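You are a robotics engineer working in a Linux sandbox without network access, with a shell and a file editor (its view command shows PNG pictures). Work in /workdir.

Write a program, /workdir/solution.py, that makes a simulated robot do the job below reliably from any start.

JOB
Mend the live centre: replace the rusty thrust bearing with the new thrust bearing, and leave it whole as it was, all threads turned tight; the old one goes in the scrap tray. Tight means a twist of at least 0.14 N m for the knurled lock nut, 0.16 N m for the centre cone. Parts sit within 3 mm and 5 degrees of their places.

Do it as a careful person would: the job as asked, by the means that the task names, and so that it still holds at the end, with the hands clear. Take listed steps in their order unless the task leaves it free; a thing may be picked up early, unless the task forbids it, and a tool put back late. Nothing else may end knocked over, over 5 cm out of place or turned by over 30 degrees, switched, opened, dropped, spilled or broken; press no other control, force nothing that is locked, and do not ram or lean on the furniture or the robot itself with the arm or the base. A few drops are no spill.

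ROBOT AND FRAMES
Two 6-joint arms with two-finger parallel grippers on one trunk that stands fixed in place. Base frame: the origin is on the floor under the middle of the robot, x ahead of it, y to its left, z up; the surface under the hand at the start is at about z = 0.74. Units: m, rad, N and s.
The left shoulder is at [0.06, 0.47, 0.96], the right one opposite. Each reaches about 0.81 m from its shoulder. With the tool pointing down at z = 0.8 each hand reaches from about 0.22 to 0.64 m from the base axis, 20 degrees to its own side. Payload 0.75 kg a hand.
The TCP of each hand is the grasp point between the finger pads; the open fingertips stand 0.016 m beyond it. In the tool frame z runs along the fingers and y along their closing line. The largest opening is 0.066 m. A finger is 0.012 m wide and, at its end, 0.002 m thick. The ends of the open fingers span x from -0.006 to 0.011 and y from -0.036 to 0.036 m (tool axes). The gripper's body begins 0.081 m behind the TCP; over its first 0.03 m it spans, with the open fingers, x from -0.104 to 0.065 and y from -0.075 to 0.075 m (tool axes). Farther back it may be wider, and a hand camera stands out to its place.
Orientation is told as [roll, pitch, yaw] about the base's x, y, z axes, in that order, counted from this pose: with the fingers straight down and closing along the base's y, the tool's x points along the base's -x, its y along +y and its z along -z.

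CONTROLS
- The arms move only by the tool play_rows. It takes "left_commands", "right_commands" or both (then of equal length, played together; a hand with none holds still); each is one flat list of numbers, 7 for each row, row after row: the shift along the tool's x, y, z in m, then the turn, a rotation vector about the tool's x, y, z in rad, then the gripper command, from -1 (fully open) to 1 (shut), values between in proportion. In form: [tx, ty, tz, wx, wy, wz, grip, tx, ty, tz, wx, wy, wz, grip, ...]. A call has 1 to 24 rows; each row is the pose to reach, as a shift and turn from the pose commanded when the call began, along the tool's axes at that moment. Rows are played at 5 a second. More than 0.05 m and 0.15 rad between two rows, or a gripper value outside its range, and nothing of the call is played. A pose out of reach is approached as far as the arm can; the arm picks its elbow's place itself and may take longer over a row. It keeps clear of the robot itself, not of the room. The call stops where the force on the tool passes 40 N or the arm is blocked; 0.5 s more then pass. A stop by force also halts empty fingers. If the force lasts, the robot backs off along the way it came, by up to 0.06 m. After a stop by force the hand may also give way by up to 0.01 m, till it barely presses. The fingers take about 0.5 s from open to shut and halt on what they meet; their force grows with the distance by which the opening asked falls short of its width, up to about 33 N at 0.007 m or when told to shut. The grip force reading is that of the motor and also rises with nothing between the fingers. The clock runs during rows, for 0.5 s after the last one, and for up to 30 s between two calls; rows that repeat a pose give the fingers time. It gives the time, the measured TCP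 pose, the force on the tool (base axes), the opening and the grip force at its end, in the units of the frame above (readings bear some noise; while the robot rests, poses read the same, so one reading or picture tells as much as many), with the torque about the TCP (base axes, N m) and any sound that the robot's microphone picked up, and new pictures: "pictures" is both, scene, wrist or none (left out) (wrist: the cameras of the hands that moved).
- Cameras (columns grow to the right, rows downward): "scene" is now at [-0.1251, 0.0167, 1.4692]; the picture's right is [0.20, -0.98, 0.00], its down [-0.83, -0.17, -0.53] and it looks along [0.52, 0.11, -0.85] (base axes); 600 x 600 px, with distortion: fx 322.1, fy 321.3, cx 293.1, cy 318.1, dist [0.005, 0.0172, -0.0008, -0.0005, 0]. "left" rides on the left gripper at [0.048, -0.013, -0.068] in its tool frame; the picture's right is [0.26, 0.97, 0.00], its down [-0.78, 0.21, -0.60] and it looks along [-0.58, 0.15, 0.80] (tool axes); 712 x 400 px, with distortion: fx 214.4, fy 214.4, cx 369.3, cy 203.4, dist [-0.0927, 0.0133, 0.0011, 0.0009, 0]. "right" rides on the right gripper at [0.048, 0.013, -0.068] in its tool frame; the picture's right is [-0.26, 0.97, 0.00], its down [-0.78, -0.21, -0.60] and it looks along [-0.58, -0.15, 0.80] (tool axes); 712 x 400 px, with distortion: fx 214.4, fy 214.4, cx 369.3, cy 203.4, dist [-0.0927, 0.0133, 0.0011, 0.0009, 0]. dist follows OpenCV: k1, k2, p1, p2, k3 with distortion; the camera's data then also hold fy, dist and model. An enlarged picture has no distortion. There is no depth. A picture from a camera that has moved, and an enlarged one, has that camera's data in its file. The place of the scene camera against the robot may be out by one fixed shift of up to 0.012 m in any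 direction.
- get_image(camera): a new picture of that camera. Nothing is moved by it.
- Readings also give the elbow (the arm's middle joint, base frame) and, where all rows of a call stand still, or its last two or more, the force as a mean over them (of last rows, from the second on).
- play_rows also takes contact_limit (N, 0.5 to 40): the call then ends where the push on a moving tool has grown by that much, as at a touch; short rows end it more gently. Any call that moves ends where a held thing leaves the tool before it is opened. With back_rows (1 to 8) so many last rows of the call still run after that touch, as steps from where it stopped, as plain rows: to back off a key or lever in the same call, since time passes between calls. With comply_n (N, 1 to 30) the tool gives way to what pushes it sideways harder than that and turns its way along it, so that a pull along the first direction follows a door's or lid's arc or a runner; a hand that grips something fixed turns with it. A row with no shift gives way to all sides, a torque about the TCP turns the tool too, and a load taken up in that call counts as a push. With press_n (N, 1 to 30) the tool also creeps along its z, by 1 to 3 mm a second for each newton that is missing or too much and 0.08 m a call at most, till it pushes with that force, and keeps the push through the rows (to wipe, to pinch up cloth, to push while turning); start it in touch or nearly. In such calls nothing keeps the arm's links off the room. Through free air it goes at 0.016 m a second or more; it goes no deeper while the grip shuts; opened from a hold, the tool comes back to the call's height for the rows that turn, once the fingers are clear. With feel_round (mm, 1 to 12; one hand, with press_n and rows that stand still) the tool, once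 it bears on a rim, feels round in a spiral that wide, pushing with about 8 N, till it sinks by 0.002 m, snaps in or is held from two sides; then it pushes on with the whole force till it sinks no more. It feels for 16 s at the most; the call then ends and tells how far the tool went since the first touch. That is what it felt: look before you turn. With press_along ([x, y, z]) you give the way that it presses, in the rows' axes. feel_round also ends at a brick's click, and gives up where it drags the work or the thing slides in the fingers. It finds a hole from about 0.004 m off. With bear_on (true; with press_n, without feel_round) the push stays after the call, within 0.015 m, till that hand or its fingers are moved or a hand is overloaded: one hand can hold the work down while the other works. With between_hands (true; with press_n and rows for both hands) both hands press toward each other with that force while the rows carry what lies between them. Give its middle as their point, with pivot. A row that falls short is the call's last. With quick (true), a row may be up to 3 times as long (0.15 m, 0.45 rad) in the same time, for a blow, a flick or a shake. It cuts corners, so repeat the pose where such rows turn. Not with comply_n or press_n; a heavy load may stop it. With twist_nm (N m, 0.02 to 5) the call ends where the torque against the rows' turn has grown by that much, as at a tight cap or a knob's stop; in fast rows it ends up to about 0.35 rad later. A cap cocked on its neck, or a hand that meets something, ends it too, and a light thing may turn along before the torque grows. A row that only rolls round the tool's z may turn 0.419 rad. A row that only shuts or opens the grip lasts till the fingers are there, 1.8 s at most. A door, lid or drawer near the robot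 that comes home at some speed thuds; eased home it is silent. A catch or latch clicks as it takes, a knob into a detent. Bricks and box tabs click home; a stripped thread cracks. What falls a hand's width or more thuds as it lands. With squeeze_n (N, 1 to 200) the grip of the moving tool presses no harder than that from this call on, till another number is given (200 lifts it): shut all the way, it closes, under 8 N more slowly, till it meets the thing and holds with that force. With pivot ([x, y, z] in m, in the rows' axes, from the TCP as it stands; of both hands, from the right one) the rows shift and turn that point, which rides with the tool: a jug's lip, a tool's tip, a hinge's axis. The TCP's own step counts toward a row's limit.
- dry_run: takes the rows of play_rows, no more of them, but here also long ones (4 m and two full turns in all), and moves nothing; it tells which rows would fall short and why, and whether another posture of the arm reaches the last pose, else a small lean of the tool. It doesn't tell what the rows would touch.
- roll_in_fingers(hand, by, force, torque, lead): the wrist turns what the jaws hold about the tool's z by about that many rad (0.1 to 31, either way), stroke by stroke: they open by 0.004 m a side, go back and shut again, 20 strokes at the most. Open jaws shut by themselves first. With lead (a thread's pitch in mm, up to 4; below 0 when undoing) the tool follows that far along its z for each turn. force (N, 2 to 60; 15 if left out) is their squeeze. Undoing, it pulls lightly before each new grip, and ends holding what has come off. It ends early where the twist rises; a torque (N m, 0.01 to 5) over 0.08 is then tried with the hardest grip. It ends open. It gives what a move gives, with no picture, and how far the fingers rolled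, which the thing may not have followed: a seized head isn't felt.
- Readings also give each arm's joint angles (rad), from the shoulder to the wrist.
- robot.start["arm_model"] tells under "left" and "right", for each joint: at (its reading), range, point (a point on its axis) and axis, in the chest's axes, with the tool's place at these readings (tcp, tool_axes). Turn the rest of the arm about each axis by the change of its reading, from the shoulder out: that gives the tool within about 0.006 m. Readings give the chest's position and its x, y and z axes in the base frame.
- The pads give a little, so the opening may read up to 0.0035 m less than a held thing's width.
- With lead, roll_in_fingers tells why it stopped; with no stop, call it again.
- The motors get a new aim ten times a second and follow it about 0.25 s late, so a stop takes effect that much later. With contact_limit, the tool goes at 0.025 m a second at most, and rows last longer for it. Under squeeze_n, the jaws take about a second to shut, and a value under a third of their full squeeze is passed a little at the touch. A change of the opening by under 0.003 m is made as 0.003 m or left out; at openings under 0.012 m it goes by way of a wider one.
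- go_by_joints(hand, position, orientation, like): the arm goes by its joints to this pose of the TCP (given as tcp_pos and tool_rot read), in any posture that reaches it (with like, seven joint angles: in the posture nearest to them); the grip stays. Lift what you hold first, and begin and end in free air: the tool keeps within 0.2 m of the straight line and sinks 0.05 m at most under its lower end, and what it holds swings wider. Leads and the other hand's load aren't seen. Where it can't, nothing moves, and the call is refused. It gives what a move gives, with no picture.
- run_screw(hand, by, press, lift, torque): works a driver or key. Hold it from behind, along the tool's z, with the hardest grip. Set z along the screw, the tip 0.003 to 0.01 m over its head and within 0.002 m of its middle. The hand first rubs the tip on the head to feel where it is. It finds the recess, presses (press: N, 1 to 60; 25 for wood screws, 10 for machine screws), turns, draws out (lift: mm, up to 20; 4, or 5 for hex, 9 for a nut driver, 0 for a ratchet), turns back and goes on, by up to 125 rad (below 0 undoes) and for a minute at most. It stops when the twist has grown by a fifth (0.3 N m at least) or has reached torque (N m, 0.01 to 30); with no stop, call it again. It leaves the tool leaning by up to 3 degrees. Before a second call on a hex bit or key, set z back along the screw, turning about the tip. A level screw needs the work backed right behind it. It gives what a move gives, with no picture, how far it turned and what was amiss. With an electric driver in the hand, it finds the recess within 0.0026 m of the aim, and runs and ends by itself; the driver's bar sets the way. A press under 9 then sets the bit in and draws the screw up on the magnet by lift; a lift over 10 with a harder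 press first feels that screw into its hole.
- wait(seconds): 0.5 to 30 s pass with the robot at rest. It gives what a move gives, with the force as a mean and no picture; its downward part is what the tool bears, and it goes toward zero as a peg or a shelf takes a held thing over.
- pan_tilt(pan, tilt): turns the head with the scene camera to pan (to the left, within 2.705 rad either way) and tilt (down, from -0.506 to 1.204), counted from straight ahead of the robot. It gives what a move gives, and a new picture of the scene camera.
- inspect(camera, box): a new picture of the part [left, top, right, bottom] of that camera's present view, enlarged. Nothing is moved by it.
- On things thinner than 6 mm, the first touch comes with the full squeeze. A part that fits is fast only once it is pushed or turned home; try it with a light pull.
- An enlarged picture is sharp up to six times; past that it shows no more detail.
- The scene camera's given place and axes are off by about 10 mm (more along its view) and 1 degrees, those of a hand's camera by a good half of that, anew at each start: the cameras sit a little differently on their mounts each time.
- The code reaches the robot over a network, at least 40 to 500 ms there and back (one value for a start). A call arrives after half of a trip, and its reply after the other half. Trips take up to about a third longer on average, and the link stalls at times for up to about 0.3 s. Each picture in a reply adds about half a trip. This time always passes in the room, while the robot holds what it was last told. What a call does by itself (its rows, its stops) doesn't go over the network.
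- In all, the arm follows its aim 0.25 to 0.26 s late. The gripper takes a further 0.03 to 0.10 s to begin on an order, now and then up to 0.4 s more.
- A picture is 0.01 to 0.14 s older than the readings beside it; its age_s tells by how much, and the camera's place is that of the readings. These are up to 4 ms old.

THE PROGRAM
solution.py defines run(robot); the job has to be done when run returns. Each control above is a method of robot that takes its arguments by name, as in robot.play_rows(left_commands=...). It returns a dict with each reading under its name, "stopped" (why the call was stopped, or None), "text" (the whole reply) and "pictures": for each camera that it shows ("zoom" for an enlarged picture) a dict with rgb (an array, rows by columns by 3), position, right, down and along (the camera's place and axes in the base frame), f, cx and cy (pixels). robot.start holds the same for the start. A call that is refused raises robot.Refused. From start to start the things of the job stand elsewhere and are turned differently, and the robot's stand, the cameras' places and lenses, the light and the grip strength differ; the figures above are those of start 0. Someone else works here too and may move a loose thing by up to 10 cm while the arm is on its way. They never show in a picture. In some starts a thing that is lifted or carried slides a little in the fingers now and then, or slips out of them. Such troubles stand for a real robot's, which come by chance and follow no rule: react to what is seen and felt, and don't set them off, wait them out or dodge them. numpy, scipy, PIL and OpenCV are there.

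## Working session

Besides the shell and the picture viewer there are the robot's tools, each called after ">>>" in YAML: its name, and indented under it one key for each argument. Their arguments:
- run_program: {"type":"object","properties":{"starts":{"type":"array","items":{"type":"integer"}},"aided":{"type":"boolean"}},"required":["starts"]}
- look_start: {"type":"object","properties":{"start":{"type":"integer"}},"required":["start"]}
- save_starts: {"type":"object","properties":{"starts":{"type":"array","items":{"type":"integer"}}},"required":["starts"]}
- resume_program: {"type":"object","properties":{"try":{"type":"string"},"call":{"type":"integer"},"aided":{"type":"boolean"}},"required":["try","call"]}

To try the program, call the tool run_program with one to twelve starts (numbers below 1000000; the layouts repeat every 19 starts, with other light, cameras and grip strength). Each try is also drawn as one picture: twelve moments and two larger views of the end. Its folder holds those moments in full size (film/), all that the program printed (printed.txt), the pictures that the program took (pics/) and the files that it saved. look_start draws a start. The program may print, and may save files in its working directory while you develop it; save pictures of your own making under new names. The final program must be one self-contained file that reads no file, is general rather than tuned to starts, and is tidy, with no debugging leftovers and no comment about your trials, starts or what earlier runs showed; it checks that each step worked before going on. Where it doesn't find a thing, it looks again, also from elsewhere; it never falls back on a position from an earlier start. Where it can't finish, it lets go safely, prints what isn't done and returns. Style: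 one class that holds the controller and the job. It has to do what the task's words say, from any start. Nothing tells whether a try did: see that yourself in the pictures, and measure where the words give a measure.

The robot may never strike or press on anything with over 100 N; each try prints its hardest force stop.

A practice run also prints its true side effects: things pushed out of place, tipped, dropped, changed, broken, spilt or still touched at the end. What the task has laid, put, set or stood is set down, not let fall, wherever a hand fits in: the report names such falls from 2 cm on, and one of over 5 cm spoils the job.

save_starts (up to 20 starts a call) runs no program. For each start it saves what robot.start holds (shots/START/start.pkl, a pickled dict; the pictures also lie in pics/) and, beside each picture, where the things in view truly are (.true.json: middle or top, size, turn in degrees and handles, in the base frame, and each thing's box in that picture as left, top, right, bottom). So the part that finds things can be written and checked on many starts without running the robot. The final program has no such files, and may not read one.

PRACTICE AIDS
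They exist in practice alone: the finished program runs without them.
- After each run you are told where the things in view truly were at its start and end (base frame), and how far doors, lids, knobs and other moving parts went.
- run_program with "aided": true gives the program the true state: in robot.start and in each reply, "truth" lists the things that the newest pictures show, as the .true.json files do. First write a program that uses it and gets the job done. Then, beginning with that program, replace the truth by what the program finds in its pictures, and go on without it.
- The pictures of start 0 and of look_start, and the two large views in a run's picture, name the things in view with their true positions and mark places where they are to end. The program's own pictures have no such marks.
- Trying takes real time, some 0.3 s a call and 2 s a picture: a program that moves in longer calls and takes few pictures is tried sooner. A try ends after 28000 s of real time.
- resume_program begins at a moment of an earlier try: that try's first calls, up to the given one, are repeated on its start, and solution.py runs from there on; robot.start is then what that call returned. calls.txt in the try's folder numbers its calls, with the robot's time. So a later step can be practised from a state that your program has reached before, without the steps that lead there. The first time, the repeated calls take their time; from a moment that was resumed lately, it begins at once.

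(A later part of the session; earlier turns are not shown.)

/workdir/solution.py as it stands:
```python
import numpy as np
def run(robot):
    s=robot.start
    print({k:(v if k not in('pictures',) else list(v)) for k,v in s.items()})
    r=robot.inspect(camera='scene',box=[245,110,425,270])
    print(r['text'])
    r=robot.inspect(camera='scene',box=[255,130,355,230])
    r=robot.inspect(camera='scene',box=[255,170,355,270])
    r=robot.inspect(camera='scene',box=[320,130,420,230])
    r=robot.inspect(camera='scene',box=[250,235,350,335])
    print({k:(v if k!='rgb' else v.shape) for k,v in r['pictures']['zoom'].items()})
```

View /tmp/all.png

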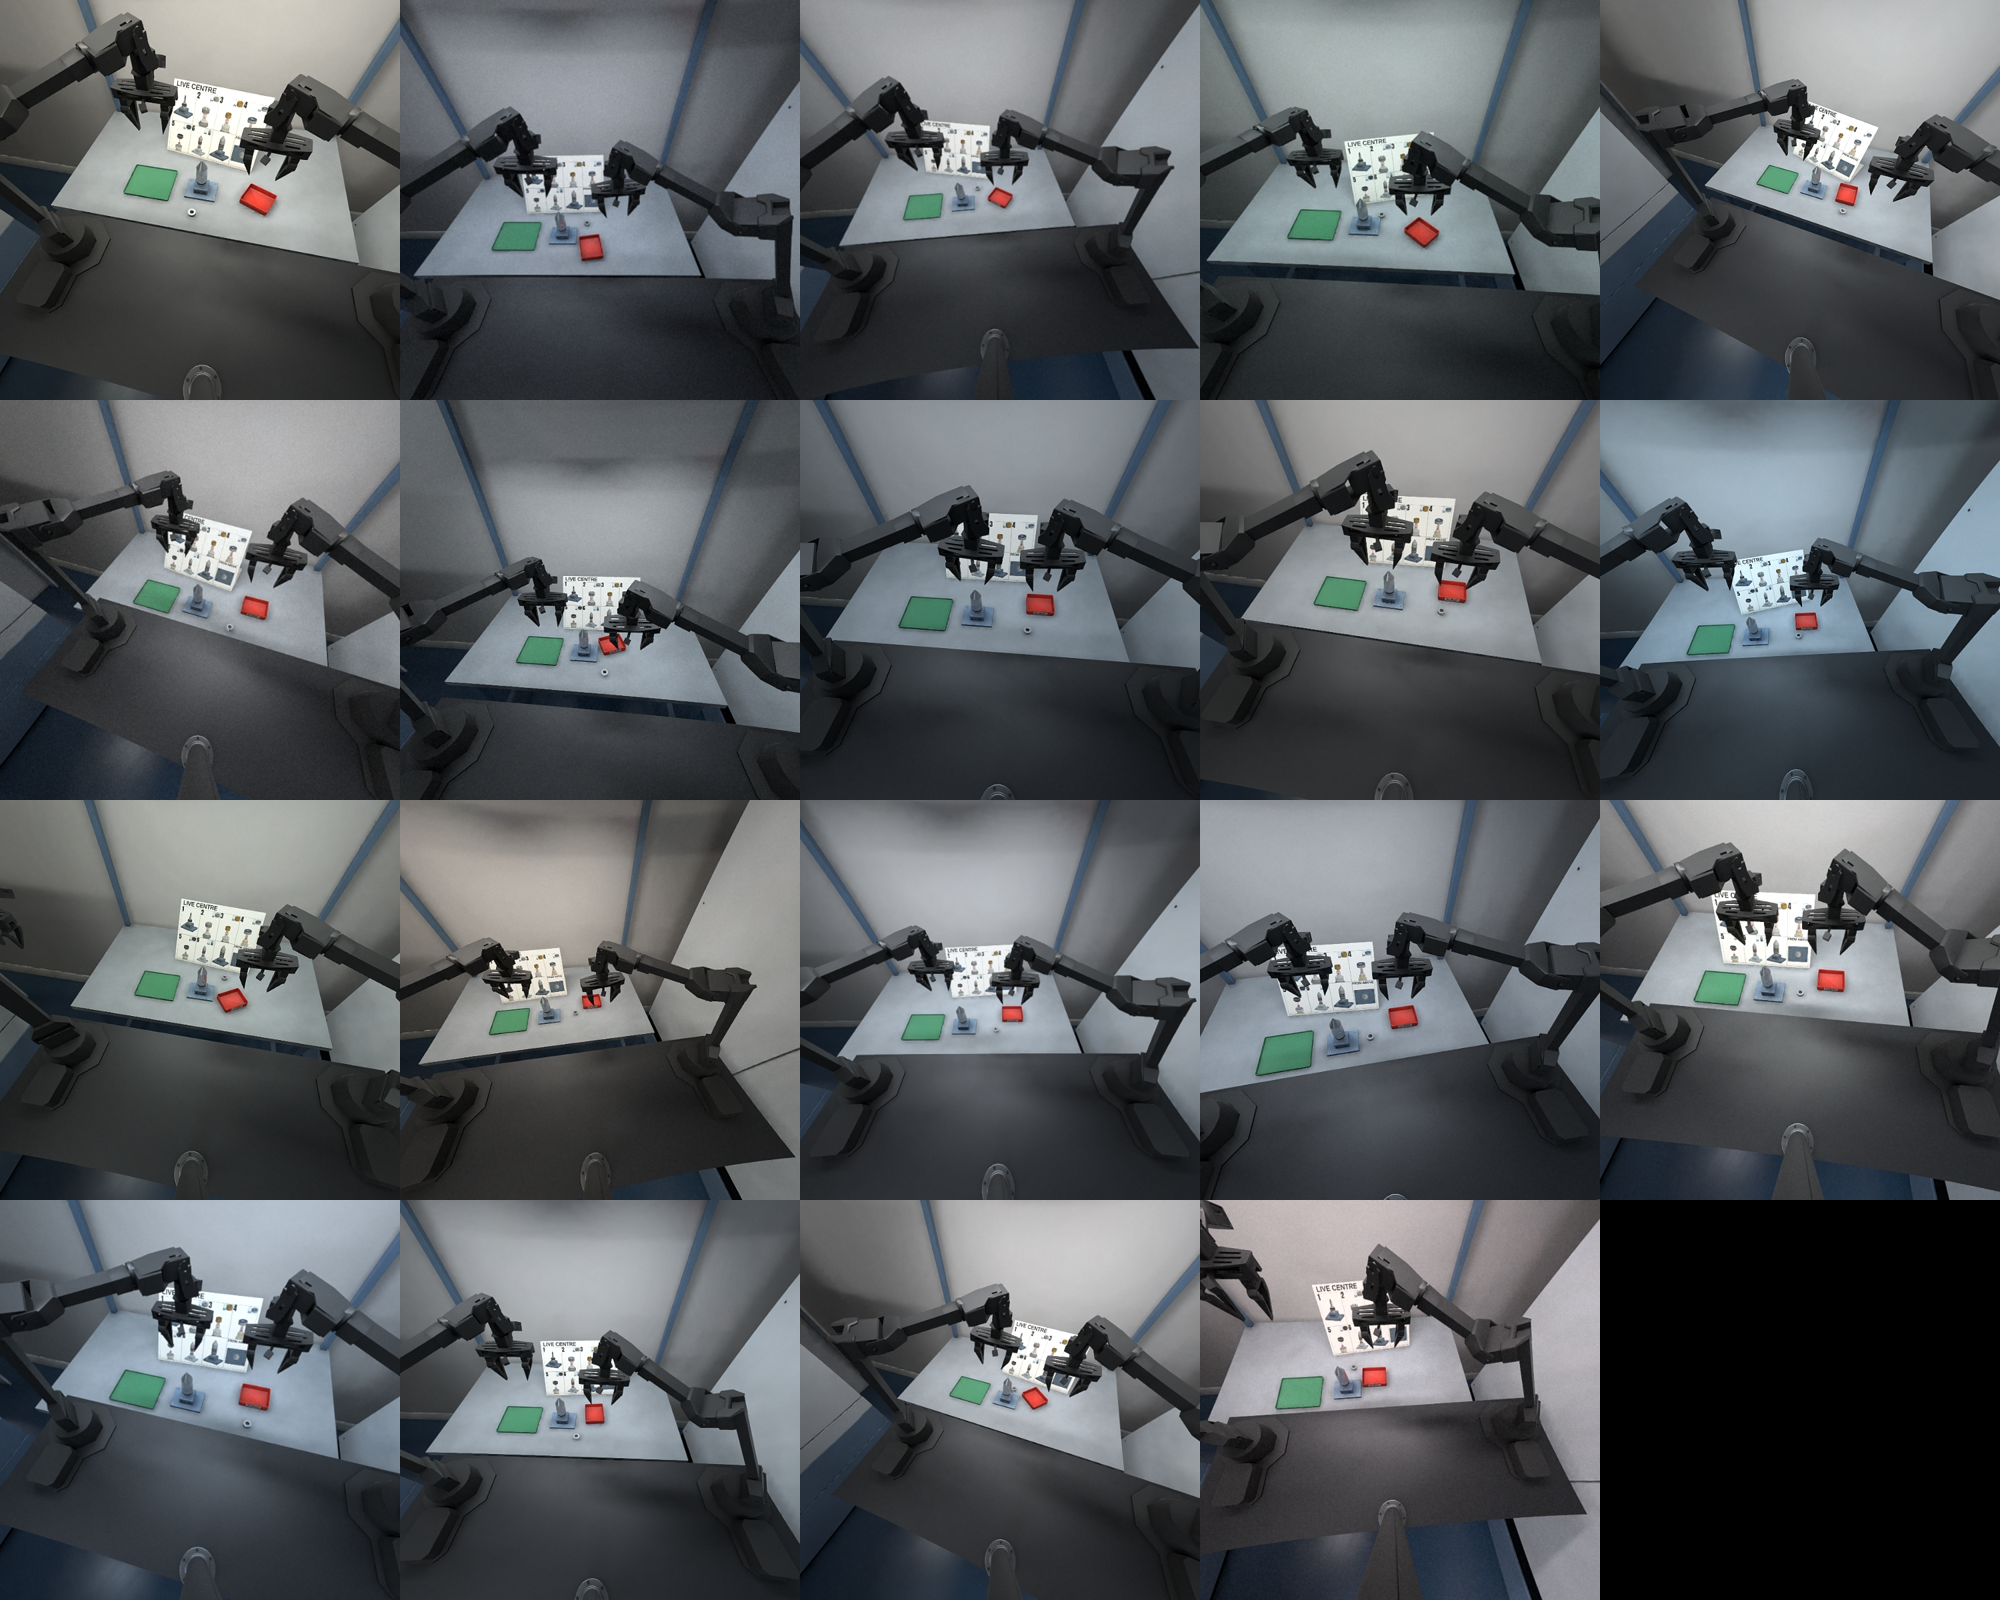

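```bash
mkdir -p /workdir/dev; cd /workdir; cat > dev/base.py <<'E'
import json, pickle
import numpy as np, cv2
from scipy.spatial.transform import Rotation as Rot
np.set_printoptions(precision=4, suppress=True, linewidth=160)
DOWN = np.diag([-1., 1., -1.])
def rpy(r): return Rot.from_euler('xyz', r).as_matrix() @ DOWN
def rv(v): return Rot.from_rotvec(v).as_matrix()
def vec(R): return Rot.from_matrix(R).as_rotvec()
def eul(R): return Rot.from_matrix(R @ DOWN).as_euler('xyz')
class B:
    def __init__(s, robot):
        s.r = robot; s.last = robot.start; s.n = 0; s.grip = {'left': -1., 'right': -1.}
        s.log = []
        s.rec('start', {}, robot.start)
    def rec(s, name, kw, r):
        d = {k: v for k, v in r.items() if k != 'pictures'}
        d['cams'] = {c: {k: v for k, v in p.items() if k != 'rgb'} for c, p in (r.get('pictures') or {}).items()}
        s.log.append((s.n, name, kw, d))
        pickle.dump(s.log, open('log.pkl', 'wb'))
    def call(s, name, **kw):
        r = getattr(s.r, name)(**kw); s.n += 1
        s.rec(name, kw, r)
        if 'left_tcp_pos' in r: s.last = r
        if r.get('stopped'): print(s.n, name, 'STOPPED', r['stopped'])
        return r
    def pose(s, h):
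        return np.array(s.last[h + '_tcp_pos']), rpy(s.last[h + '_tool_rot'])
    def show(s, h, tag=''):
        l = s.last
        print(s.n, tag, 't', l['t'], l[h + '_tcp_pos'], l[h + '_tool_rot'], 'F', l[h + '_force'], 'T', l[h + '_ft_torque'], 'w', l[h + '_gripper_width'], l[h + '_finger_force'])
    def rel(s, h, d, w=(0, 0, 0), grip=None, step=0.03, astep=0.12, hold=0, **kw):
        p, R = s.pose(h)
        if grip is not None: s.grip[h] = grip
        d = R.T @ np.array(d, float); w = R.T @ np.array(w, float)
        n = int(max(1, np.ceil(np.linalg.norm(d) / step), np.ceil(np.linalg.norm(w) / astep)))
        k = int(np.ceil(n / (24 - hold)))
        if k > 1:
            for i in range(k): r = s.rel(h, R @ d / k, R @ w / k, None, step, astep, hold, **kw)
            return r
        rows = []
        for i in list(range(1, n + 1)) + [n] * hold:
            rows += [*(d * i / n), *(w * i / n), s.grip[h]]
        return s.call('play_rows', **{h + '_commands': [float(x) for x in rows]}, **kw)
    def move(s, h, p, R=None, it=1, tol=0.0005, **kw):
        for i in range(it):
            p0, R0 = s.pose(h)
            w = vec(R @ R0.T) if R is not None else np.zeros(3)
            if i and np.linalg.norm(p - p0) < tol and np.linalg.norm(w) < 0.006: break
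            r = s.rel(h, np.array(p) - p0, w, **kw)
            if r.get('stopped'): break
        return r
    def width(s, w): return float(np.clip(1 - 2 * w / 0.066, -1, 1))
    def truth(s, r=None):
        return {t['name']: t for t in (r or s.last).get('truth', []) if 'centre' in t}
E
cat > dev/mk.sh <<'E'
#!/bin/bash
cat /workdir/dev/base.py "$1" > /workdir/solution.py
E
chmod +x dev/mk.sh
cat > dev/e1.py <<'E'
def run(robot):
    b = B(robot)
    c = np.array(b.truth()['centre cone']['centre'])
    b.move('right', np.array([0.3, -0.35, 1.05]), DOWN); b.show('right')
    tgt = np.array([c[0], c[1], 0.97])
    for i in range(6):
        b.move('left', tgt, DOWN); b.show('left', 'it')
    r = b.call('get_image', camera='left'); print(r['text'])
    r = b.call('get_image', camera='scene')
    r = b.call('inspect', camera='left', box=[200, 0, 540, 200]); print(r['text'])
    # small steps
    for d in ([0.001,0,0],[0,0.001,0],[0,0,-0.001],[-0.001,0,0],[0,-0.001,0],[0,0,0.001]):
        for i in range(8):
            b.rel('left', d); b.show('left', str(d))
    b.call('wait', seconds=2); b.show('left', 'wait')
    print(b.last['text'])
    for yaw in (-1.5, -0.8, 0.8, 1.5, 0):
        b.move('left', tgt, rpy([0, 0, yaw]), it=2); b.show('left', 'yaw')
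        r = b.call('get_image', camera='left')
        r = b.call('get_image', camera='scene')
E
dev/mk.sh dev/e1.py
```

```text
(no output)
```

>>> run_program:
  starts: [0]
  aided: true

```text
start 0: the program ran to its end; ended at 70 s after 79 calls; force stops 0; side effects: none; picture: runs/003_start0/film.png
truly, at the start (base frame, m): thrust bearing middle [0.309, 0.144, 0.747], turned 104.0 degrees; centre cone middle [0.43, 0.13, 0.865], turned -90.0 degrees; scrap tray top [0.423, -0.107, 0.744], turned 67.0 degrees; scrap tray middle [0.423, -0.107, 0.755], turned 67.0 degrees; green parts tray middle [0.43, 0.355, 0.746], turned -90.0 degrees
truly, at the end (base frame, m): thrust bearing middle [0.309, 0.144, 0.747], turned 104.0 degrees; centre cone middle [0.43, 0.13, 0.865], turned -90.0 degrees; scrap tray top [0.423, -0.107, 0.744], turned 67.0 degrees; leaflet middle [0.704, 0.122, 0.873], turned -100.0 degrees; green parts tray middle [0.43, 0.355, 0.746], turned -90.0 degrees; scrap tray middle [0.423, -0.107, 0.755], turned 67.0 degrees
, 0.1328, 0.971] [-0.009, -0.011, 0.0] F [-2.4, 2.3, -1.5] T [-0.11, -0.06, -0.03] w 0.0659 0.0
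52 [0, 0, 0.001] t 42.8 [0.4285, 0.1333, 0.9714] [-0.007, -0.009, 0.0] F [-2.8, 4.1, -1.7] T [-0.12, -0.1, -0.04] w 0.0659 0.1
53 [0, 0, 0.001] t 43.6 [0.4292, 0.1327, 0.9736] [-0.009, -0.011, 0.0] F [-3.4, 2.9, -1.3] T [-0.13, -0.1, -0.02] w 0.0659 0.1
54 [0, 0, 0.001] t 44.4 [0.4294, 0.1319, 0.9756] [-0.009, -0.012, 0.0] F [-4.0, 4.5, -1.1] T [-0.13, -0.1, -0.03] w 0.0659 0.2
55 [0, 0, 0.001] t 45.2 [0.4293, 0.132, 0.9757] [-0.009, -0.012, 0.0] F [-1.8, 3.2, -0.9] T [-0.13, -0.13, -0.03] w 0.0659 0.0
56 [0, 0, 0.001] t 46.0 [0.4294, 0.1319, 0.9758] [-0.009, -0.012, 0.0] F [-1.8, 2.6, -1.2] T [-0.08, -0.08, -0.03] w 0.0659 0.0
57 [0, 0, 0.001] t 46.8 [0.4293, 0.1324, 0.9771] [-0.009, -0.011, 0.0] F [-3.3, 3.7, -2.7] T [-0.1, -0.13, 0.02] w 0.0659 0.1
58 [0, 0, 0.001] t 47.6 [0.4287, 0.1325, 0.9778] [-0.007, -0.011, 0.0] F [-3.0, 3.2, -0.9] T [-0.12, -0.11, 0.01] w 0.0659 0.0
59 wait t 50.2 [0.4289, 0.1324, 0.9781] [-0.009, -0.011, 0.0] F [-2.4, 3.3, -0.7] T [-0.06, -0.06, 0.0] w 0.0659 0.2
t: 50.2
left_tcp_pos: [0.4289, 0.1324, 0.9781]
left_tool_rot: [-0.009, -0.011, 0.0]
left_force: [-2.4, 3.3, -0.7]
left_mean force: [-3.03, 2.91, -1.88]
left_ft_torque: [-0.06, -0.06, 0.0]
left_gripper_width: 0.0659
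left_finger_force: 0.2
left_joint angles: [0.742, 0.508, 0.0, 1.114, -0.002, 1.508, 0.742]
left_elbow: [0.206, 0.3361, 1.193]
right_tcp_pos: [0.2986, -0.3504, 1.0484]
right_tool_rot: [0.007, 0.005, -0.003]
right_force: [0.3, -0.6, -0.6]
right_mean force: [0.64, 0.48, 0.03]
right_ft_torque: [-0.01, 0.0, 0.03]
right_gripper_width: 0.0659
right_finger_force: 0.0
right_joint angles: [0.459, -0.302, 0.0, 1.925, 0.009, 1.52, 0.461]
right_elbow: [0.0309, -0.484, 1.2641]
chest position: [-0.0, -0.0001, 0.96]
chest axes: [[1.0, 0.0, 0.0], [0.0, 1.0, 0.0], [0.0, 0.0, 1.0]]
head pan, tilt: [0.201, 1.009]
61 yaw t 54.2 [0.4298, 0.1297, 0.9716] [-0.002, -0.002, -1.497] F [-4.0, 4.0, 0.3] T [-0.02, 0.01, 0.02] w 0.0659 0.0
65 yaw t 57.3 [0.4294, 0.1296, 0.9697] [0.002, 0.002, -0.805] F [-3.7, 4.0, -0.9] T [-0.06, -0.11, -0.01] w 0.0659 0.1
69 yaw t 61.8 [0.4298, 0.1293, 0.9692] [0.002, 0.001, 0.804] F [0.1, -0.7, 1.2] T [-0.03, 0.05, 0.01] w 0.0659 0.0
73 yaw t 64.9 [0.4307, 0.1305, 0.971] [0.0, -0.002, 1.51] F [-3.6, 3.7, -0.9] T [-0.11, -0.04, 0.05] w 0.0659 0.1
77 yaw t 69.2 [0.4289, 0.1311, 0.9686] [0.005, 0.007, -0.01] F [-1.7, 1.9, -0.7] T [-0.03, -0.05, 0.0] w 0.0659 0.0
```

```bash
cd /workdir; d=$(ls -d runs/* | tail -1); cat $d/printed.txt; ls $d $d/pics
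```

```text
1  t 2.6 [0.3001, -0.3494, 1.0488] [0.003, 0.007, -0.001] F [4.0, 0.9, 3.2] T [-0.12, 0.13, 0.01] w 0.0659 0.1
2 it t 4.8 [0.4305, 0.1306, 0.9722] [0.005, 0.005, 0.0] F [-5.1, 4.3, 0.1] T [0.06, 0.11, -0.04] w 0.0659 0.1
3 it t 5.6 [0.433, 0.1285, 0.9701] [-0.006, -0.005, 0.0] F [1.8, -2.4, 1.8] T [0.11, 0.08, -0.01] w 0.0659 0.1
4 it t 6.4 [0.4305, 0.1288, 0.9655] [0.002, 0.002, 0.0] F [3.7, -3.0, 1.2] T [-0.02, 0.02, -0.01] w 0.0659 0.2
5 it t 7.2 [0.4293, 0.13, 0.9644] [0.007, 0.007, 0.0] F [4.7, -3.5, -0.3] T [-0.11, -0.07, 0.01] w 0.0659 0.0
6 it t 8.0 [0.4294, 0.1303, 0.9666] [0.005, 0.004, 0.0] F [6.4, -5.5, 1.4] T [0.01, 0.01, -0.02] w 0.0659 0.1
7 it t 8.8 [0.429, 0.1306, 0.9689] [0.003, 0.002, 0.0] F [3.1, -3.1, -2.0] T [-0.11, -0.13, 0.01] w 0.0659 0.1
taken
1.70 times; it has an f, cx and cy of its own
11 [0.001, 0, 0] t 10.0 [0.4289, 0.1306, 0.9693] [0.003, 0.002, 0.0] F [1.7, -1.7, -1.8] T [-0.09, -0.09, -0.02] w 0.0659 0.0
12 [0.001, 0, 0] t 10.8 [0.4295, 0.1303, 0.9716] [0.002, 0.0, 0.0] F [-0.8, 0.3, -2.2] T [-0.14, -0.11, 0.01] w 0.0659 0.1
13 [0.001, 0, 0] t 11.6 [0.4307, 0.1308, 0.9731] [0.0, -0.002, 0.0] F [-0.8, 1.1, -1.5] T [-0.14, -0.13, 0.0] w 0.0659 0.1
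14 [0.001, 0, 0] t 12.4 [0.4313, 0.1303, 0.9746] [-0.003, -0.005, 0.0] F [-1.3, 2.4, -2.3] T [-0.11, -0.11, 0.02] w 0.0659 0.0
15 [0.001, 0, 0] t 13.2 [0.4319, 0.1302, 0.9754] [-0.003, -0.005, 0.0] F [-3.0, 1.7, -2.4] T [-0.1, -0.11, -0.01] w 0.0659 0.0
16 [0.001, 0, 0] t 14.0 [0.4332, 0.1311, 0.9771] [-0.005, -0.009, 0.0] F [-3.7, 3.0, -2.5] T [-0.09, -0.11, 0.02] w 0.0659 0.0
17 [0.001, 0, 0] t 14.8 [0.4344, 0.131, 0.9792] [-0.009, -0.012, 0.0] F [-3.8, 3.5, -3.0] T [-0.1, -0.12, 0.02] w 0.0659 0.0
18 [0.001, 0, 0] t 15.6 [0.4345, 0.1309, 0.9793] [-0.009, -0.012, 0.0] F [-3.5, 3.8, -2.9] T [-0.08, -0.12, 0.02] w 0.0659 0.1
19 [0, 0.001, 0] t 16.4 [0.4346, 0.131, 0.9794] [-0.009, -0.012, 0.0] F [-4.3, 4.1, -0.8] T [-0.05, -0.04, 0.03] w 0.0659 0.0
20 [0, 0.001, 0] t 17.2 [0.4353, 0.1318, 0.9797] [-0.009, -0.012, 0.0] F [-0.8, 0.8, -0.1] T [0.0, 0.03, -0.03] w 0.0659 0.1
21 [0, 0.001, 0] t 18.0 [0.4363, 0.1326, 0.9797] [-0.009, -0.012, 0.0] F [2.4, -1.6, 1.9] T [0.07, 0.1, 0.01] w 0.0659 0.0
22 [0, 0.001, 0] t 18.8 [0.4365, 0.133, 0.9796] [-0.009, -0.012, 0.0] F [3.8, -3.6, 0.5] T [-0.02, -0.04, 0.0] w 0.0659 0.0
23 [0, 0.001, 0] t 19.6 [0.4364, 0.1348, 0.978] [-0.005, -0.009, 0.0] F [4.1, -4.8, 1.1] T [0.07, 0.09, 0.02] w 0.0659 0.1
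24 [0, 0.001, 0] t 20.4 [0.4365, 0.1352, 0.9771] [-0.003, -0.007, 0.0] F [5.2, -4.7, 1.1] T [0.08, 0.11, 0.01] w 0.0659 0.0
25 [0, 0.001, 0] t 21.1 [0.4365, 0.1361, 0.9761] [-0.003, -0.005, 0.0] F [4.6, -4.3, 1.3] T [0.09, 0.16, -0.02] w 0.0659 0.0
26 [0, 0.001, 0] t 21.9 [0.436, 0.1374, 0.9731] [0.0, -0.002, 0.0] F [6.2, -5.6, 2.1] T [0.12, 0.11, 0.02] w 0.0659 0.1
27 [0, 0, -0.001] t 22.8 [0.4361, 0.1373, 0.9731] [0.0, -0.002, 0.0] F [6.3, -5.7, 0.8] T [0.09, 0.12, 0.01] w 0.0659 0.1
28 [0, 0, -0.001] t 23.5 [0.436, 0.138, 0.971] [0.002, 0.0, 0.0] F [5.4, -5.4, 2.1] T [0.11, 0.07, 0.02] w 0.0659 0.1
29 [0, 0, -0.001] t 24.4 [0.436, 0.1379, 0.9707] [0.0, -0.002, 0.0] F [6.4, -5.5, 1.1] T [0.11, 0.13, -0.02] w 0.0659 0.0
30 [0, 0, -0.001] t 25.1 [0.4361, 0.138, 0.9701] [0.0, -0.002, 0.0] F [5.6, -4.7, 1.8] T [0.13, 0.12, -0.04] w 0.0659 0.1
31 [0, 0, -0.001] t 25.9 [0.4364, 0.1378, 0.9701] [-0.002, -0.003, 0.0] F [6.3, -5.4, 1.1] T [0.08, 0.08, -0.01] w 0.0659 0.1
32 [0, 0, -0.001] t 26.8 [0.4363, 0.1381, 0.9685] [-0.002, -0.003, 0.0] F [5.6, -5.8, 1.6] T [0.1, 0.16, -0.02] w 0.0659 0.1
33 [0, 0, -0.001] t 27.6 [0.4366, 0.1379, 0.9686] [-0.002, -0.005, 0.0] F [3.0, -3.1, 0.8] T [0.12, 0.1, -0.01] w 0.0659 0.0
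34 [0, 0, -0.001] t 28.4 [0.436, 0.1382, 0.9664] [-0.002, -0.003, 0.0] F [5.5, -5.2, 1.4] T [0.11, 0.09, 0.04] w 0.0659 0.2
35 [-0.001, 0, 0] t 29.1 [0.4356, 0.1384, 0.9654] [0.0, -0.002, 0.0] F [6.3, -5.8, 1.6] T [0.09, 0.13, 0.02] w 0.0659 0.1
36 [-0.001, 0, 0] t 29.9 [0.4352, 0.1388, 0.9644] [0.001, 0.0, 0.0] F [6.4, -6.5, 1.1] T [0.09, 0.12, -0.01] w 0.0659 0.1
37 [-0.001, 0, 0] t 30.7 [0.4351, 0.1389, 0.9644] [0.001, 0.0, 0.0] F [5.6, -5.6, 1.1] T [0.07, 0.09, -0.02] w 0.0659 0.1
38 [-0.001, 0, 0] t 31.5 [0.4344, 0.1397, 0.9623] [0.003, 0.002, 0.0] F [8.0, -6.6, 0.6] T [0.09, 0.13, -0.01] w 0.0659 0.1
39 [-0.001, 0, 0] t 32.4 [0.4334, 0.1395, 0.9631] [0.003, 0.002, 0.0] F [6.5, -6.3, 0.1] T [0.09, 0.11, -0.01] w 0.0659 0.1
40 [-0.001, 0, 0] t 33.2 [0.4324, 0.1393, 0.9632] [0.003, 0.002, 0.002] F [6.5, -4.8, 0.0] T [0.11, 0.08, 0.02] w 0.0659 0.0
41 [-0.001, 0, 0] t 34.0 [0.4313, 0.1388, 0.9632] [0.003, 0.002, 0.0] F [6.5, -5.5, 1.0] T [0.12, 0.1, 0.04] w 0.0659 0.0
42 [-0.001, 0, 0] t 34.8 [0.4305, 0.1398, 0.9633] [0.003, 0.002, 0.002] F [8.0, -6.2, 0.2] T [0.09, 0.11, -0.03] w 0.0659 0.0
43 [0, -0.001, 0] t 35.6 [0.4298, 0.1385, 0.9632] [0.002, 0.0, 0.0] F [6.4, -5.2, -0.6] T [0.09, 0.11, -0.01] w 0.0659 0.1
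44 [0, -0.001, 0] t 36.4 [0.4295, 0.1382, 0.9633] [0.002, 0.0, 0.002] F [2.3, -2.0, -0.5] T [0.05, 0.01, -0.02] w 0.0659 0.1
45 [0, -0.001, 0] t 37.2 [0.4292, 0.1378, 0.9635] [0.002, 0.0, 0.002] F [0.9, 0.3, -2.2] T [-0.08, -0.1, -0.02] w 0.0659 0.0
46 [0, -0.001, 0] t 38.0 [0.4284, 0.1367, 0.9641] [0.0, -0.002, 0.0] F [-0.5, 1.2, -1.9] T [-0.09, -0.1, -0.02] w 0.0659 0.1
47 [0, -0.001, 0] t 38.8 [0.4291, 0.136, 0.9663] [-0.002, -0.005, 0.002] F [-2.4, 1.5, -2.4] T [-0.1, -0.11, -0.04] w 0.0659 0.1
48 [0, -0.001, 0] t 39.6 [0.4289, 0.1349, 0.9675] [-0.004, -0.007, 0.0] F [-2.0, 1.6, -2.5] T [-0.16, -0.09, -0.02] w 0.0659 0.1
49 [0, -0.001, 0] t 40.4 [0.4287, 0.1338, 0.9687] [-0.005, -0.007, 0.0] F [-1.2, 2.2, -2.0] T [-0.11, -0.11, 0.04] w 0.0659 0.1
50 [0, -0.001, 0] t 41.2 [0.4293, 0.133, 0.9709] [-0.009, -0.011, 0.002] F [-3.6, 3.2, -2.9] T [-0.14, -0.07, 0.02] w 0.0659 0.0
51 [0, 0, 0.001] t 42.0 [0.4292, 0.1328, 0.971] [-0.009, -0.011, 0.0] F [-2.4, 2.3, -1.5] T [-0.11, -0.06, -0.03] w 0.0659 0.0
52 [0, 0, 0.001] t 42.8 [0.4285, 0.1333, 0.9714] [-0.007, -0.009, 0.0] F [-2.8, 4.1, -1.7] T [-0.12, -0.1, -0.04] w 0.0659 0.1
53 [0, 0, 0.001] t 43.6 [0.4292, 0.1327, 0.9736] [-0.009, -0.011, 0.0] F [-3.4, 2.9, -1.3] T [-0.13, -0.1, -0.02] w 0.0659 0.1
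54 [0, 0, 0.001] t 44.4 [0.4294, 0.1319, 0.9756] [-0.009, -0.012, 0.0] F [-4.0, 4.5, -1.1] T [-0.13, -0.1, -0.03] w 0.0659 0.2
55 [0, 0, 0.001] t 45.2 [0.4293, 0.132, 0.9757] [-0.009, -0.012, 0.0] F [-1.8, 3.2, -0.9] T [-0.13, -0.13, -0.03] w 0.0659 0.0
56 [0, 0, 0.001] t 46.0 [0.4294, 0.1319, 0.9758] [-0.009, -0.012, 0.0] F [-1.8, 2.6, -1.2] T [-0.08, -0.08, -0.03] w 0.0659 0.0
57 [0, 0, 0.001] t 46.8 [0.4293, 0.1324, 0.9771] [-0.009, -0.011, 0.0] F [-3.3, 3.7, -2.7] T [-0.1, -0.13, 0.02] w 0.0659 0.1
58 [0, 0, 0.001] t 47.6 [0.4287, 0.1325, 0.9778] [-0.007, -0.011, 0.0] F [-3.0, 3.2, -0.9] T [-0.12, -0.11, 0.01] w 0.0659 0.0
59 wait t 50.2 [0.4289, 0.1324, 0.9781] [-0.009, -0.011, 0.0] F [-2.4, 3.3, -0.7] T [-0.06, -0.06, 0.0] w 0.0659 0.2
t: 50.2
left_tcp_pos: [0.4289, 0.1324, 0.9781]
left_tool_rot: [-0.009, -0.011, 0.0]
left_force: [-2.4, 3.3, -0.7]
left_mean force: [-3.03, 2.91, -1.88]
left_ft_torque: [-0.06, -0.06, 0.0]
left_gripper_width: 0.0659
left_finger_force: 0.2
left_joint angles: [0.742, 0.508, 0.0, 1.114, -0.002, 1.508, 0.742]
left_elbow: [0.206, 0.3361, 1.193]
right_tcp_pos: [0.2986, -0.3504, 1.0484]
right_tool_rot: [0.007, 0.005, -0.003]
right_force: [0.3, -0.6, -0.6]
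right_mean force: [0.64, 0.48, 0.03]
right_ft_torque: [-0.01, 0.0, 0.03]
right_gripper_width: 0.0659
right_finger_force: 0.0
right_joint angles: [0.459, -0.302, 0.0, 1.925, 0.009, 1.52, 0.461]
right_elbow: [0.0309, -0.484, 1.2641]
chest position: [-0.0, -0.0001, 0.96]
chest axes: [[1.0, 0.0, 0.0], [0.0, 1.0, 0.0], [0.0, 0.0, 1.0]]
head pan, tilt: [0.201, 1.009]
61 yaw t 54.2 [0.4298, 0.1297, 0.9716] [-0.002, -0.002, -1.497] F [-4.0, 4.0, 0.3] T [-0.02, 0.01, 0.02] w 0.0659 0.0
65 yaw t 57.3 [0.4294, 0.1296, 0.9697] [0.002, 0.002, -0.805] F [-3.7, 4.0, -0.9] T [-0.06, -0.11, -0.01] w 0.0659 0.1
69 yaw t 61.8 [0.4298, 0.1293, 0.9692] [0.002, 0.001, 0.804] F [0.1, -0.7, 1.2] T [-0.03, 0.05, 0.01] w 0.0659 0.0
73 yaw t 64.9 [0.4307, 0.1305, 0.971] [0.0, -0.002, 1.51] F [-3.6, 3.7, -0.9] T [-0.11, -0.04, 0.05] w 0.0659 0.1
77 yaw t 69.2 [0.4289, 0.1311, 0.9686] [0.005, 0.007, -0.01] F [-1.7, 1.9, -0.7] T [-0.03, -0.05, 0.0] w 0.0659 0.0
runs/003_start0:
calls.txt
film
film.png
log.pkl
pics
printed.txt
solution.py

runs/003_start0/pics:
000_left.json
000_left.png
000_right.json
000_right.png
000_scene.json
000_scene.png
009_left.json
009_left.png
010_scene.json
010_scene.png
011_zoom.json
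011_zoom.png
070_left.json
070_left.png
071_scene.json
071_scene.png
074_left.json
074_left.png
075_scene.json
075_scene.png
078_left.json
078_left.png
079_scene.json
079_scene.png
082_left.json
082_left.png
083_scene.json
083_scene.png
086_left.json
086_left.png
087_scene.json
087_scene.png
```

```bash
cd /workdir; cat > dev/mont.py <<'E'
import sys,numpy as np
from PIL import Image,ImageDraw
# usage: mont.py out cols width files...
out,cols,w=sys.argv[1],int(sys.argv[2]),int(sys.argv[3]); fs=sys.argv[4:]
ims=[]
for f in fs:
    i=Image.open(f).convert('RGB'); i=i.resize((w,int(i.height*w/i.width)),Image.LANCZOS); ImageDraw.Draw(i).text((3,3),f.split('/')[-1],fill=(255,255,0)); ims.append(i)
rows=[ims[k:k+cols] for k in range(0,len(ims),cols)]
H=sum(max(i.height for i in r) for r in rows); M=Image.new('RGB',(w*min(cols,len(ims)),H)); y=0
for r in rows:
    for k,i in enumerate(r): M.paste(i,(k*w,y))
    y+=max(i.height for i in r)
M.save(out)
E
cd runs/003_start0/pics; python3 /workdir/dev/mont.py /tmp/m.png 2 712 009_left.png 070_left.png 074_left.png 078_left.png 011_zoom.png 010_scene.png; sed -n '5,12p;58,66p' ../calls.txt
```

```text
5 7.2 s play_rows
6 8.0 s play_rows
7 8.8 s play_rows
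8 8.9 s get_image
9 9.0 s get_image
10 9.1 s inspect
11 10.0 s play_rows
12 10.8 s play_rows
58 47.6 s play_rows
59 50.2 s wait
60 53.4 s play_rows
61 54.2 s play_rows
62 54.3 s get_image
63 54.5 s get_image
64 56.5 s play_rows
65 57.3 s play_rows
66 57.4 s get_image
```

View /tmp/m.png

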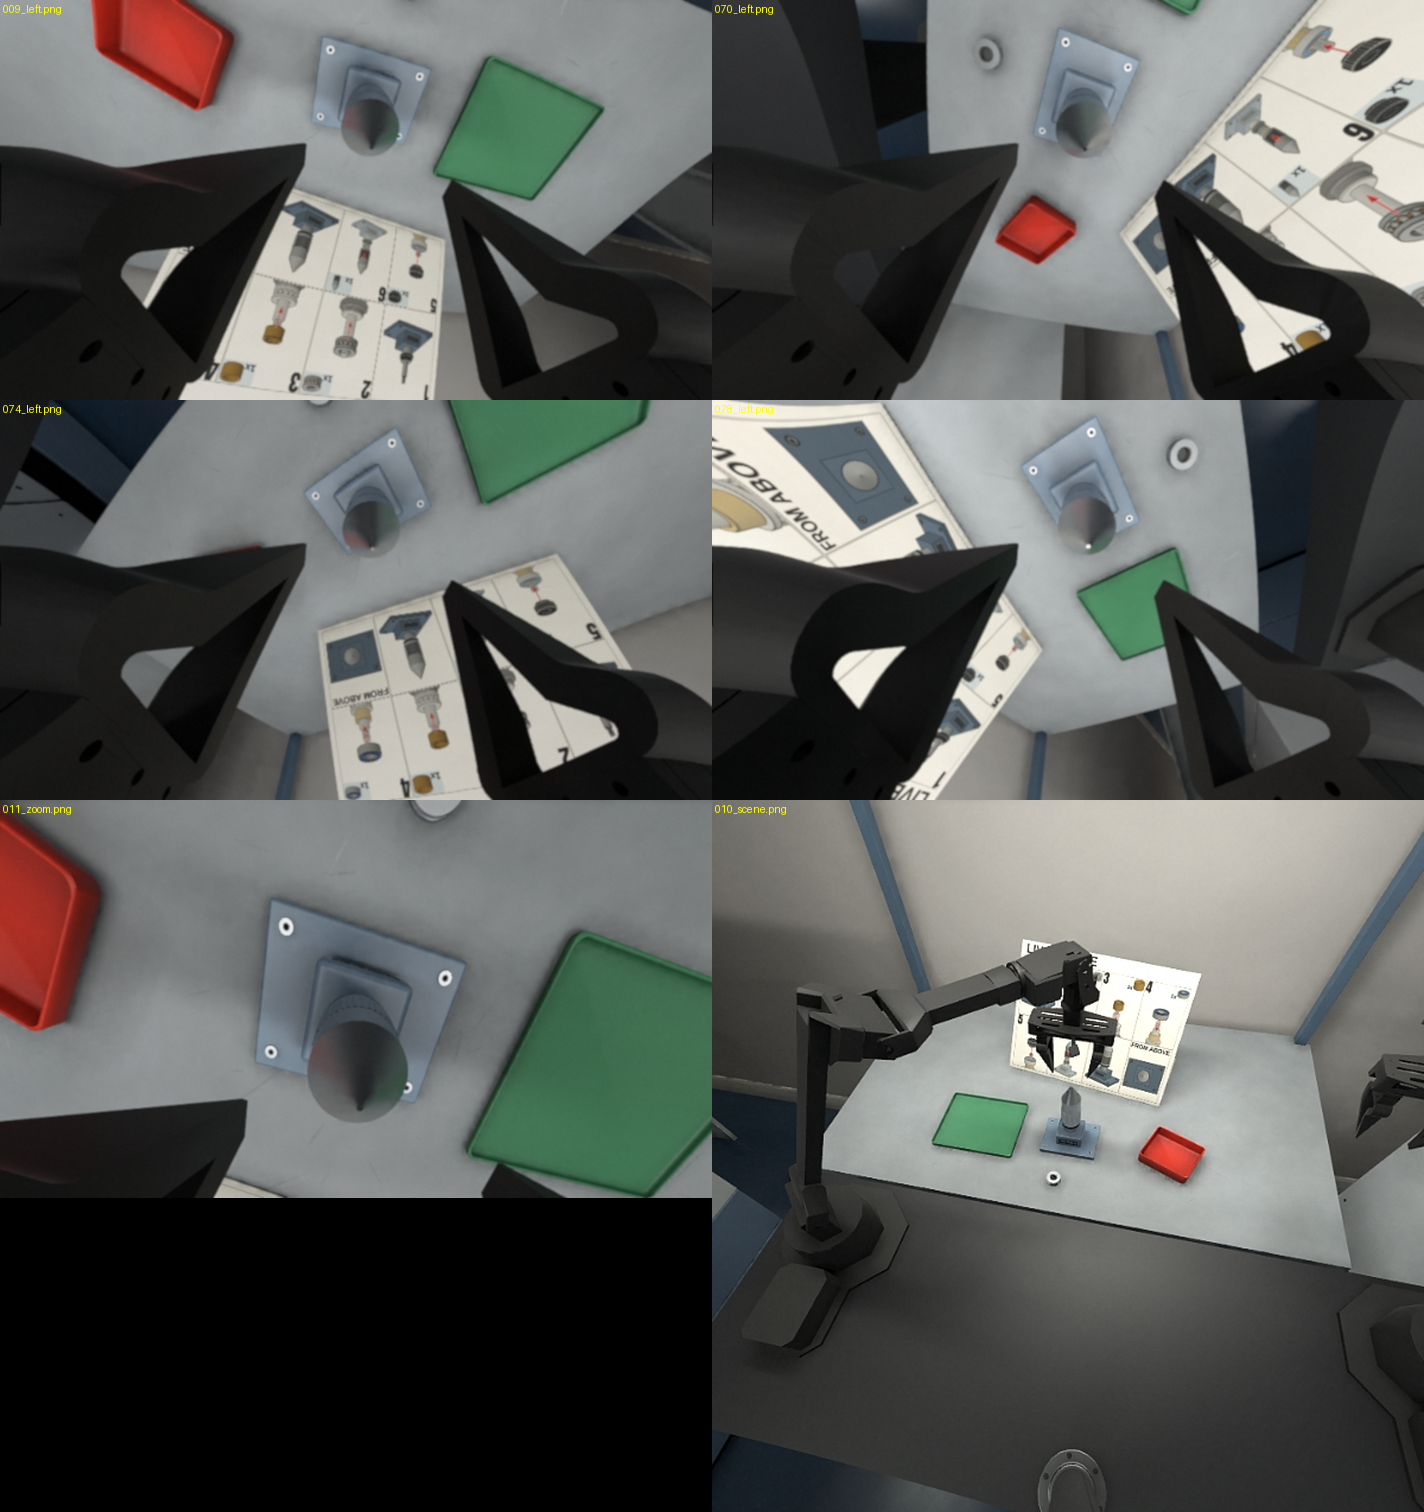

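```bash
cd /workdir; cat > dev/cam.py <<'E'
import json,numpy as np,cv2,pickle
from PIL import Image
from scipy.spatial.transform import Rotation as Rot
np.set_printoptions(precision=4,suppress=True,linewidth=160)
def load(f):
    d=json.load(open(f[:-4]+'.json')); d['rgb']=np.array(Image.open(f).convert('RGB')); return d
def Rc(d):
    R=np.array([d['right'],d['down'],d['along']]).T; u,_,v=np.linalg.svd(R); return u@v
def K(d): return np.array([[d['f'],0,d['cx']],[0,d.get('fy',d['f']),d['cy']],[0,0,1.]])
def dist(d): return np.array(d.get('dist',[0]*5),float)
def rays(d,px):
    n=cv2.undistortPoints(np.array(px,float).reshape(-1,1,2),K(d),dist(d)).reshape(-1,2)
    return np.c_[n,np.ones(len(n))]@Rc(d).T
def hit(d,px,z):
    r=rays(d,px);p=np.array(d['position']);return p+r*((z-p[2])/r[:,2])[:,None]
def proj(d,P,R=None,p=None):
    R=Rc(d) if R is None else R; p=np.array(d['position']) if p is None else p
    return cv2.projectPoints((np.array(P,float).reshape(-1,3)-p)@R,np.zeros(3),np.zeros(3),K(d),dist(d))[0].reshape(-1,2)
E
cat > /tmp/a.py <<'E'
import sys; sys.path.insert(0,'/workdir/dev')
from cam import *
d=load('runs/002_start0/pics/005_zoom.png')
print(hit(d,[(221,212),(436,246),(185,335),(409,373)],0.755))
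print(hit(d,[(204,194),(464,235),(156,355),(430,399)],0.752))
print(hit(d,[(157,368),(429,412)],0.74))
print(hit(d,[(226,495)],0.755), hit(d,[(317,38)],0.917))
print(hit(d,[(240,283),(368,304),(387,210)],0.782),hit(d,[(241,330),(362,351)],0.752))
E
python3 /tmp/a.py
```

```text
[[0.4719 0.1571 0.755 ]
 [0.4717 0.0522 0.755 ]
 [0.3961 0.1578 0.755 ]
 [0.3954 0.0529 0.755 ]]
[[0.4839 0.1682 0.752 ]
 [0.4837 0.0402 0.752 ]
 [0.3844 0.169  0.752 ]
 [0.3851 0.0414 0.752 ]]
[[0.3857 0.1694 0.74  ]
 [0.3863 0.0412 0.74  ]]
[[0.3143 0.121  0.755 ]] [[0.4324 0.1068 0.917 ]]
[[0.41   0.1346 0.782 ]
 [0.4098 0.0757 0.782 ]
 [0.4659 0.0765 0.782 ]] [[0.4063 0.1335 0.752 ]
 [0.4056 0.0763 0.752 ]]
```

```bash
cd /workdir; cat > dev/e2.py <<'E'
def run(robot):
    b = B(robot)
    c = np.array(b.truth()['centre cone']['centre'])
    b.move('right', np.array([0.3, -0.35, 1.05]), DOWN)
    def pics():
        b.call('inspect', camera='left', box=[230, 0, 510, 280])
        r = b.call('inspect', camera='scene', box=[305, 250, 415, 360])
        print('   truth', [(t['name'], t['centre'], t['size'], t['yaw'], t['tilt']) for t in r['truth'] if 'centre' in t and 'tray' not in t['name'] and 'leaf' not in t['name']])
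    b.move('left', np.array([c[0], c[1], 0.95]), DOWN, it=2); b.show('left'); pics()
    b.move('left', np.array([c[0], c[1], 0.865]), DOWN, it=2, step=0.01); b.show('left'); pics()
    b.rel('left', [0, 0, 0], grip=1, hold=3, squeeze_n=15); b.show('left'); pics()
    r = b.call('roll_in_fingers', hand='left', by=-3, force=30, lead=-1.5); print(r['text'].split('left_tcp_pos')[0], r['text'].split('head pan')[1]); b.show('left'); pics()
    for i in range(2):
        r = b.call('roll_in_fingers', hand='left', by=-20, force=15, lead=-1.5); print(r['text'].split('left_tcp_pos')[0], r['text'].split('head pan')[1]); b.show('left'); pics()
        if b.last['left_gripper_width'] < 0.043: break
E
dev/mk.sh dev/e2.py
```

```text
(no output)
```

>>> run_program:
  starts: [0]
  aided: true

```text
start 0: the program ran to its end; ended at 175 s after 21 calls; force stops 0; side effects: none; picture: runs/004_start0/film.png
truly, at the start (base frame, m): thrust bearing middle [0.309, 0.144, 0.747], turned 104.0 degrees; centre cone middle [0.43, 0.13, 0.865], turned -90.0 degrees; scrap tray top [0.423, -0.107, 0.744], turned 67.0 degrees; scrap tray middle [0.423, -0.107, 0.755], turned 67.0 degrees; green parts tray middle [0.43, 0.355, 0.746], turned -90.0 degrees
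truly, at the end (base frame, m): thrust bearing middle [0.309, 0.144, 0.747], turned 104.0 degrees; centre cone middle [0.43, 0.13, 0.869], turned 147.0 degrees; scrap tray top [0.423, -0.107, 0.744], turned 67.0 degrees; green parts tray middle [0.43, 0.355, 0.746], turned -90.0 degrees; scrap tray middle [0.423, -0.107, 0.755], turned 67.0 degrees; leaflet middle [0.704, 0.122, 0.873], turned -100.0 degrees
3  t 5.6 [0.4319, 0.1278, 0.9489] [-0.004, -0.004, 0.002] F [2.1, -2.3, 1.5] T [0.11, 0.15, -0.05] w 0.0659 0.0
   truth [('thrust bearing', [0.309, 0.144, 0.747], [0.032, 0.032, 0.015], 104.0, 0), ('centre cone', [0.43, 0.13, 0.865], [0.042, 0.042, 0.104], -90.0, 0)]
7  t 9.1 [0.4275, 0.1309, 0.8617] [0.009, 0.004, -0.007] F [-5.4, 5.0, -1.0] T [-0.12, -0.03, 0.03] w 0.0659 0.0
   truth [('thrust bearing', [0.309, 0.144, 0.747], [0.032, 0.032, 0.015], 104.0, 0), ('centre cone', [0.43, 0.13, 0.865], [0.042, 0.042, 0.104], -90.0, 0)]
10  t 12.0 [0.4266, 0.1285, 0.8614] [0.003, 0.007, -0.009] F [-0.2, -0.1, 4.1] T [-0.16, 0.16, -0.03] w 0.042 12.5
   truth [('thrust bearing', [0.309, 0.144, 0.747], [0.032, 0.032, 0.015], 104.0, 0), ('centre cone', [0.43, 0.13, 0.865], [0.042, 0.042, 0.104], -90.0, 0)]
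t: 47.2
 , tilt: [0.201, 1.009]
fingers rolled: -3.002
strokes: 4
13  t 47.2 [0.429, 0.129, 0.8634] [0.012, 0.007, 0.88] F [-2.6, 1.4, -0.8] T [-0.08, -0.12, -0.02] w 0.0659 0.0
   truth [('thrust bearing', [0.309, 0.144, 0.747], [0.032, 0.032, 0.015], 104.0, 0), ('centre cone', [0.43, 0.13, 0.866], [0.042, 0.042, 0.104], 87.0, 0)]
t: 110.2
 , tilt: [0.201, 1.009]
fingers rolled: -9.163
strokes: 5
16  t 110.2 [0.429, 0.1277, 0.867] [0.014, -0.01, 1.885] F [-2.3, 2.8, 0.0] T [-0.05, -0.14, 0.02] w 0.0638 0.1
   truth [('thrust bearing', [0.309, 0.144, 0.747], [0.032, 0.032, 0.015], 104.0, 0), ('centre cone', [0.43, 0.13, 0.868], [0.042, 0.042, 0.104], -106.0, 0)]
t: 174.9
 , tilt: [0.201, 1.009]
fingers rolled: -4.573
strokes: 5
19  t 174.9 [0.4286, 0.1286, 0.8651] [0.011, -0.01, 1.845] F [-2.5, 1.3, -0.6] T [-0.06, -0.15, -0.02] w 0.0636 0.0
   truth [('thrust bearing', [0.309, 0.144, 0.747], [0.032, 0.032, 0.015], 104.0, 0), ('centre cone', [0.43, 0.13, 0.869], [0.042, 0.042, 0.104], 147.0, 0)]
```

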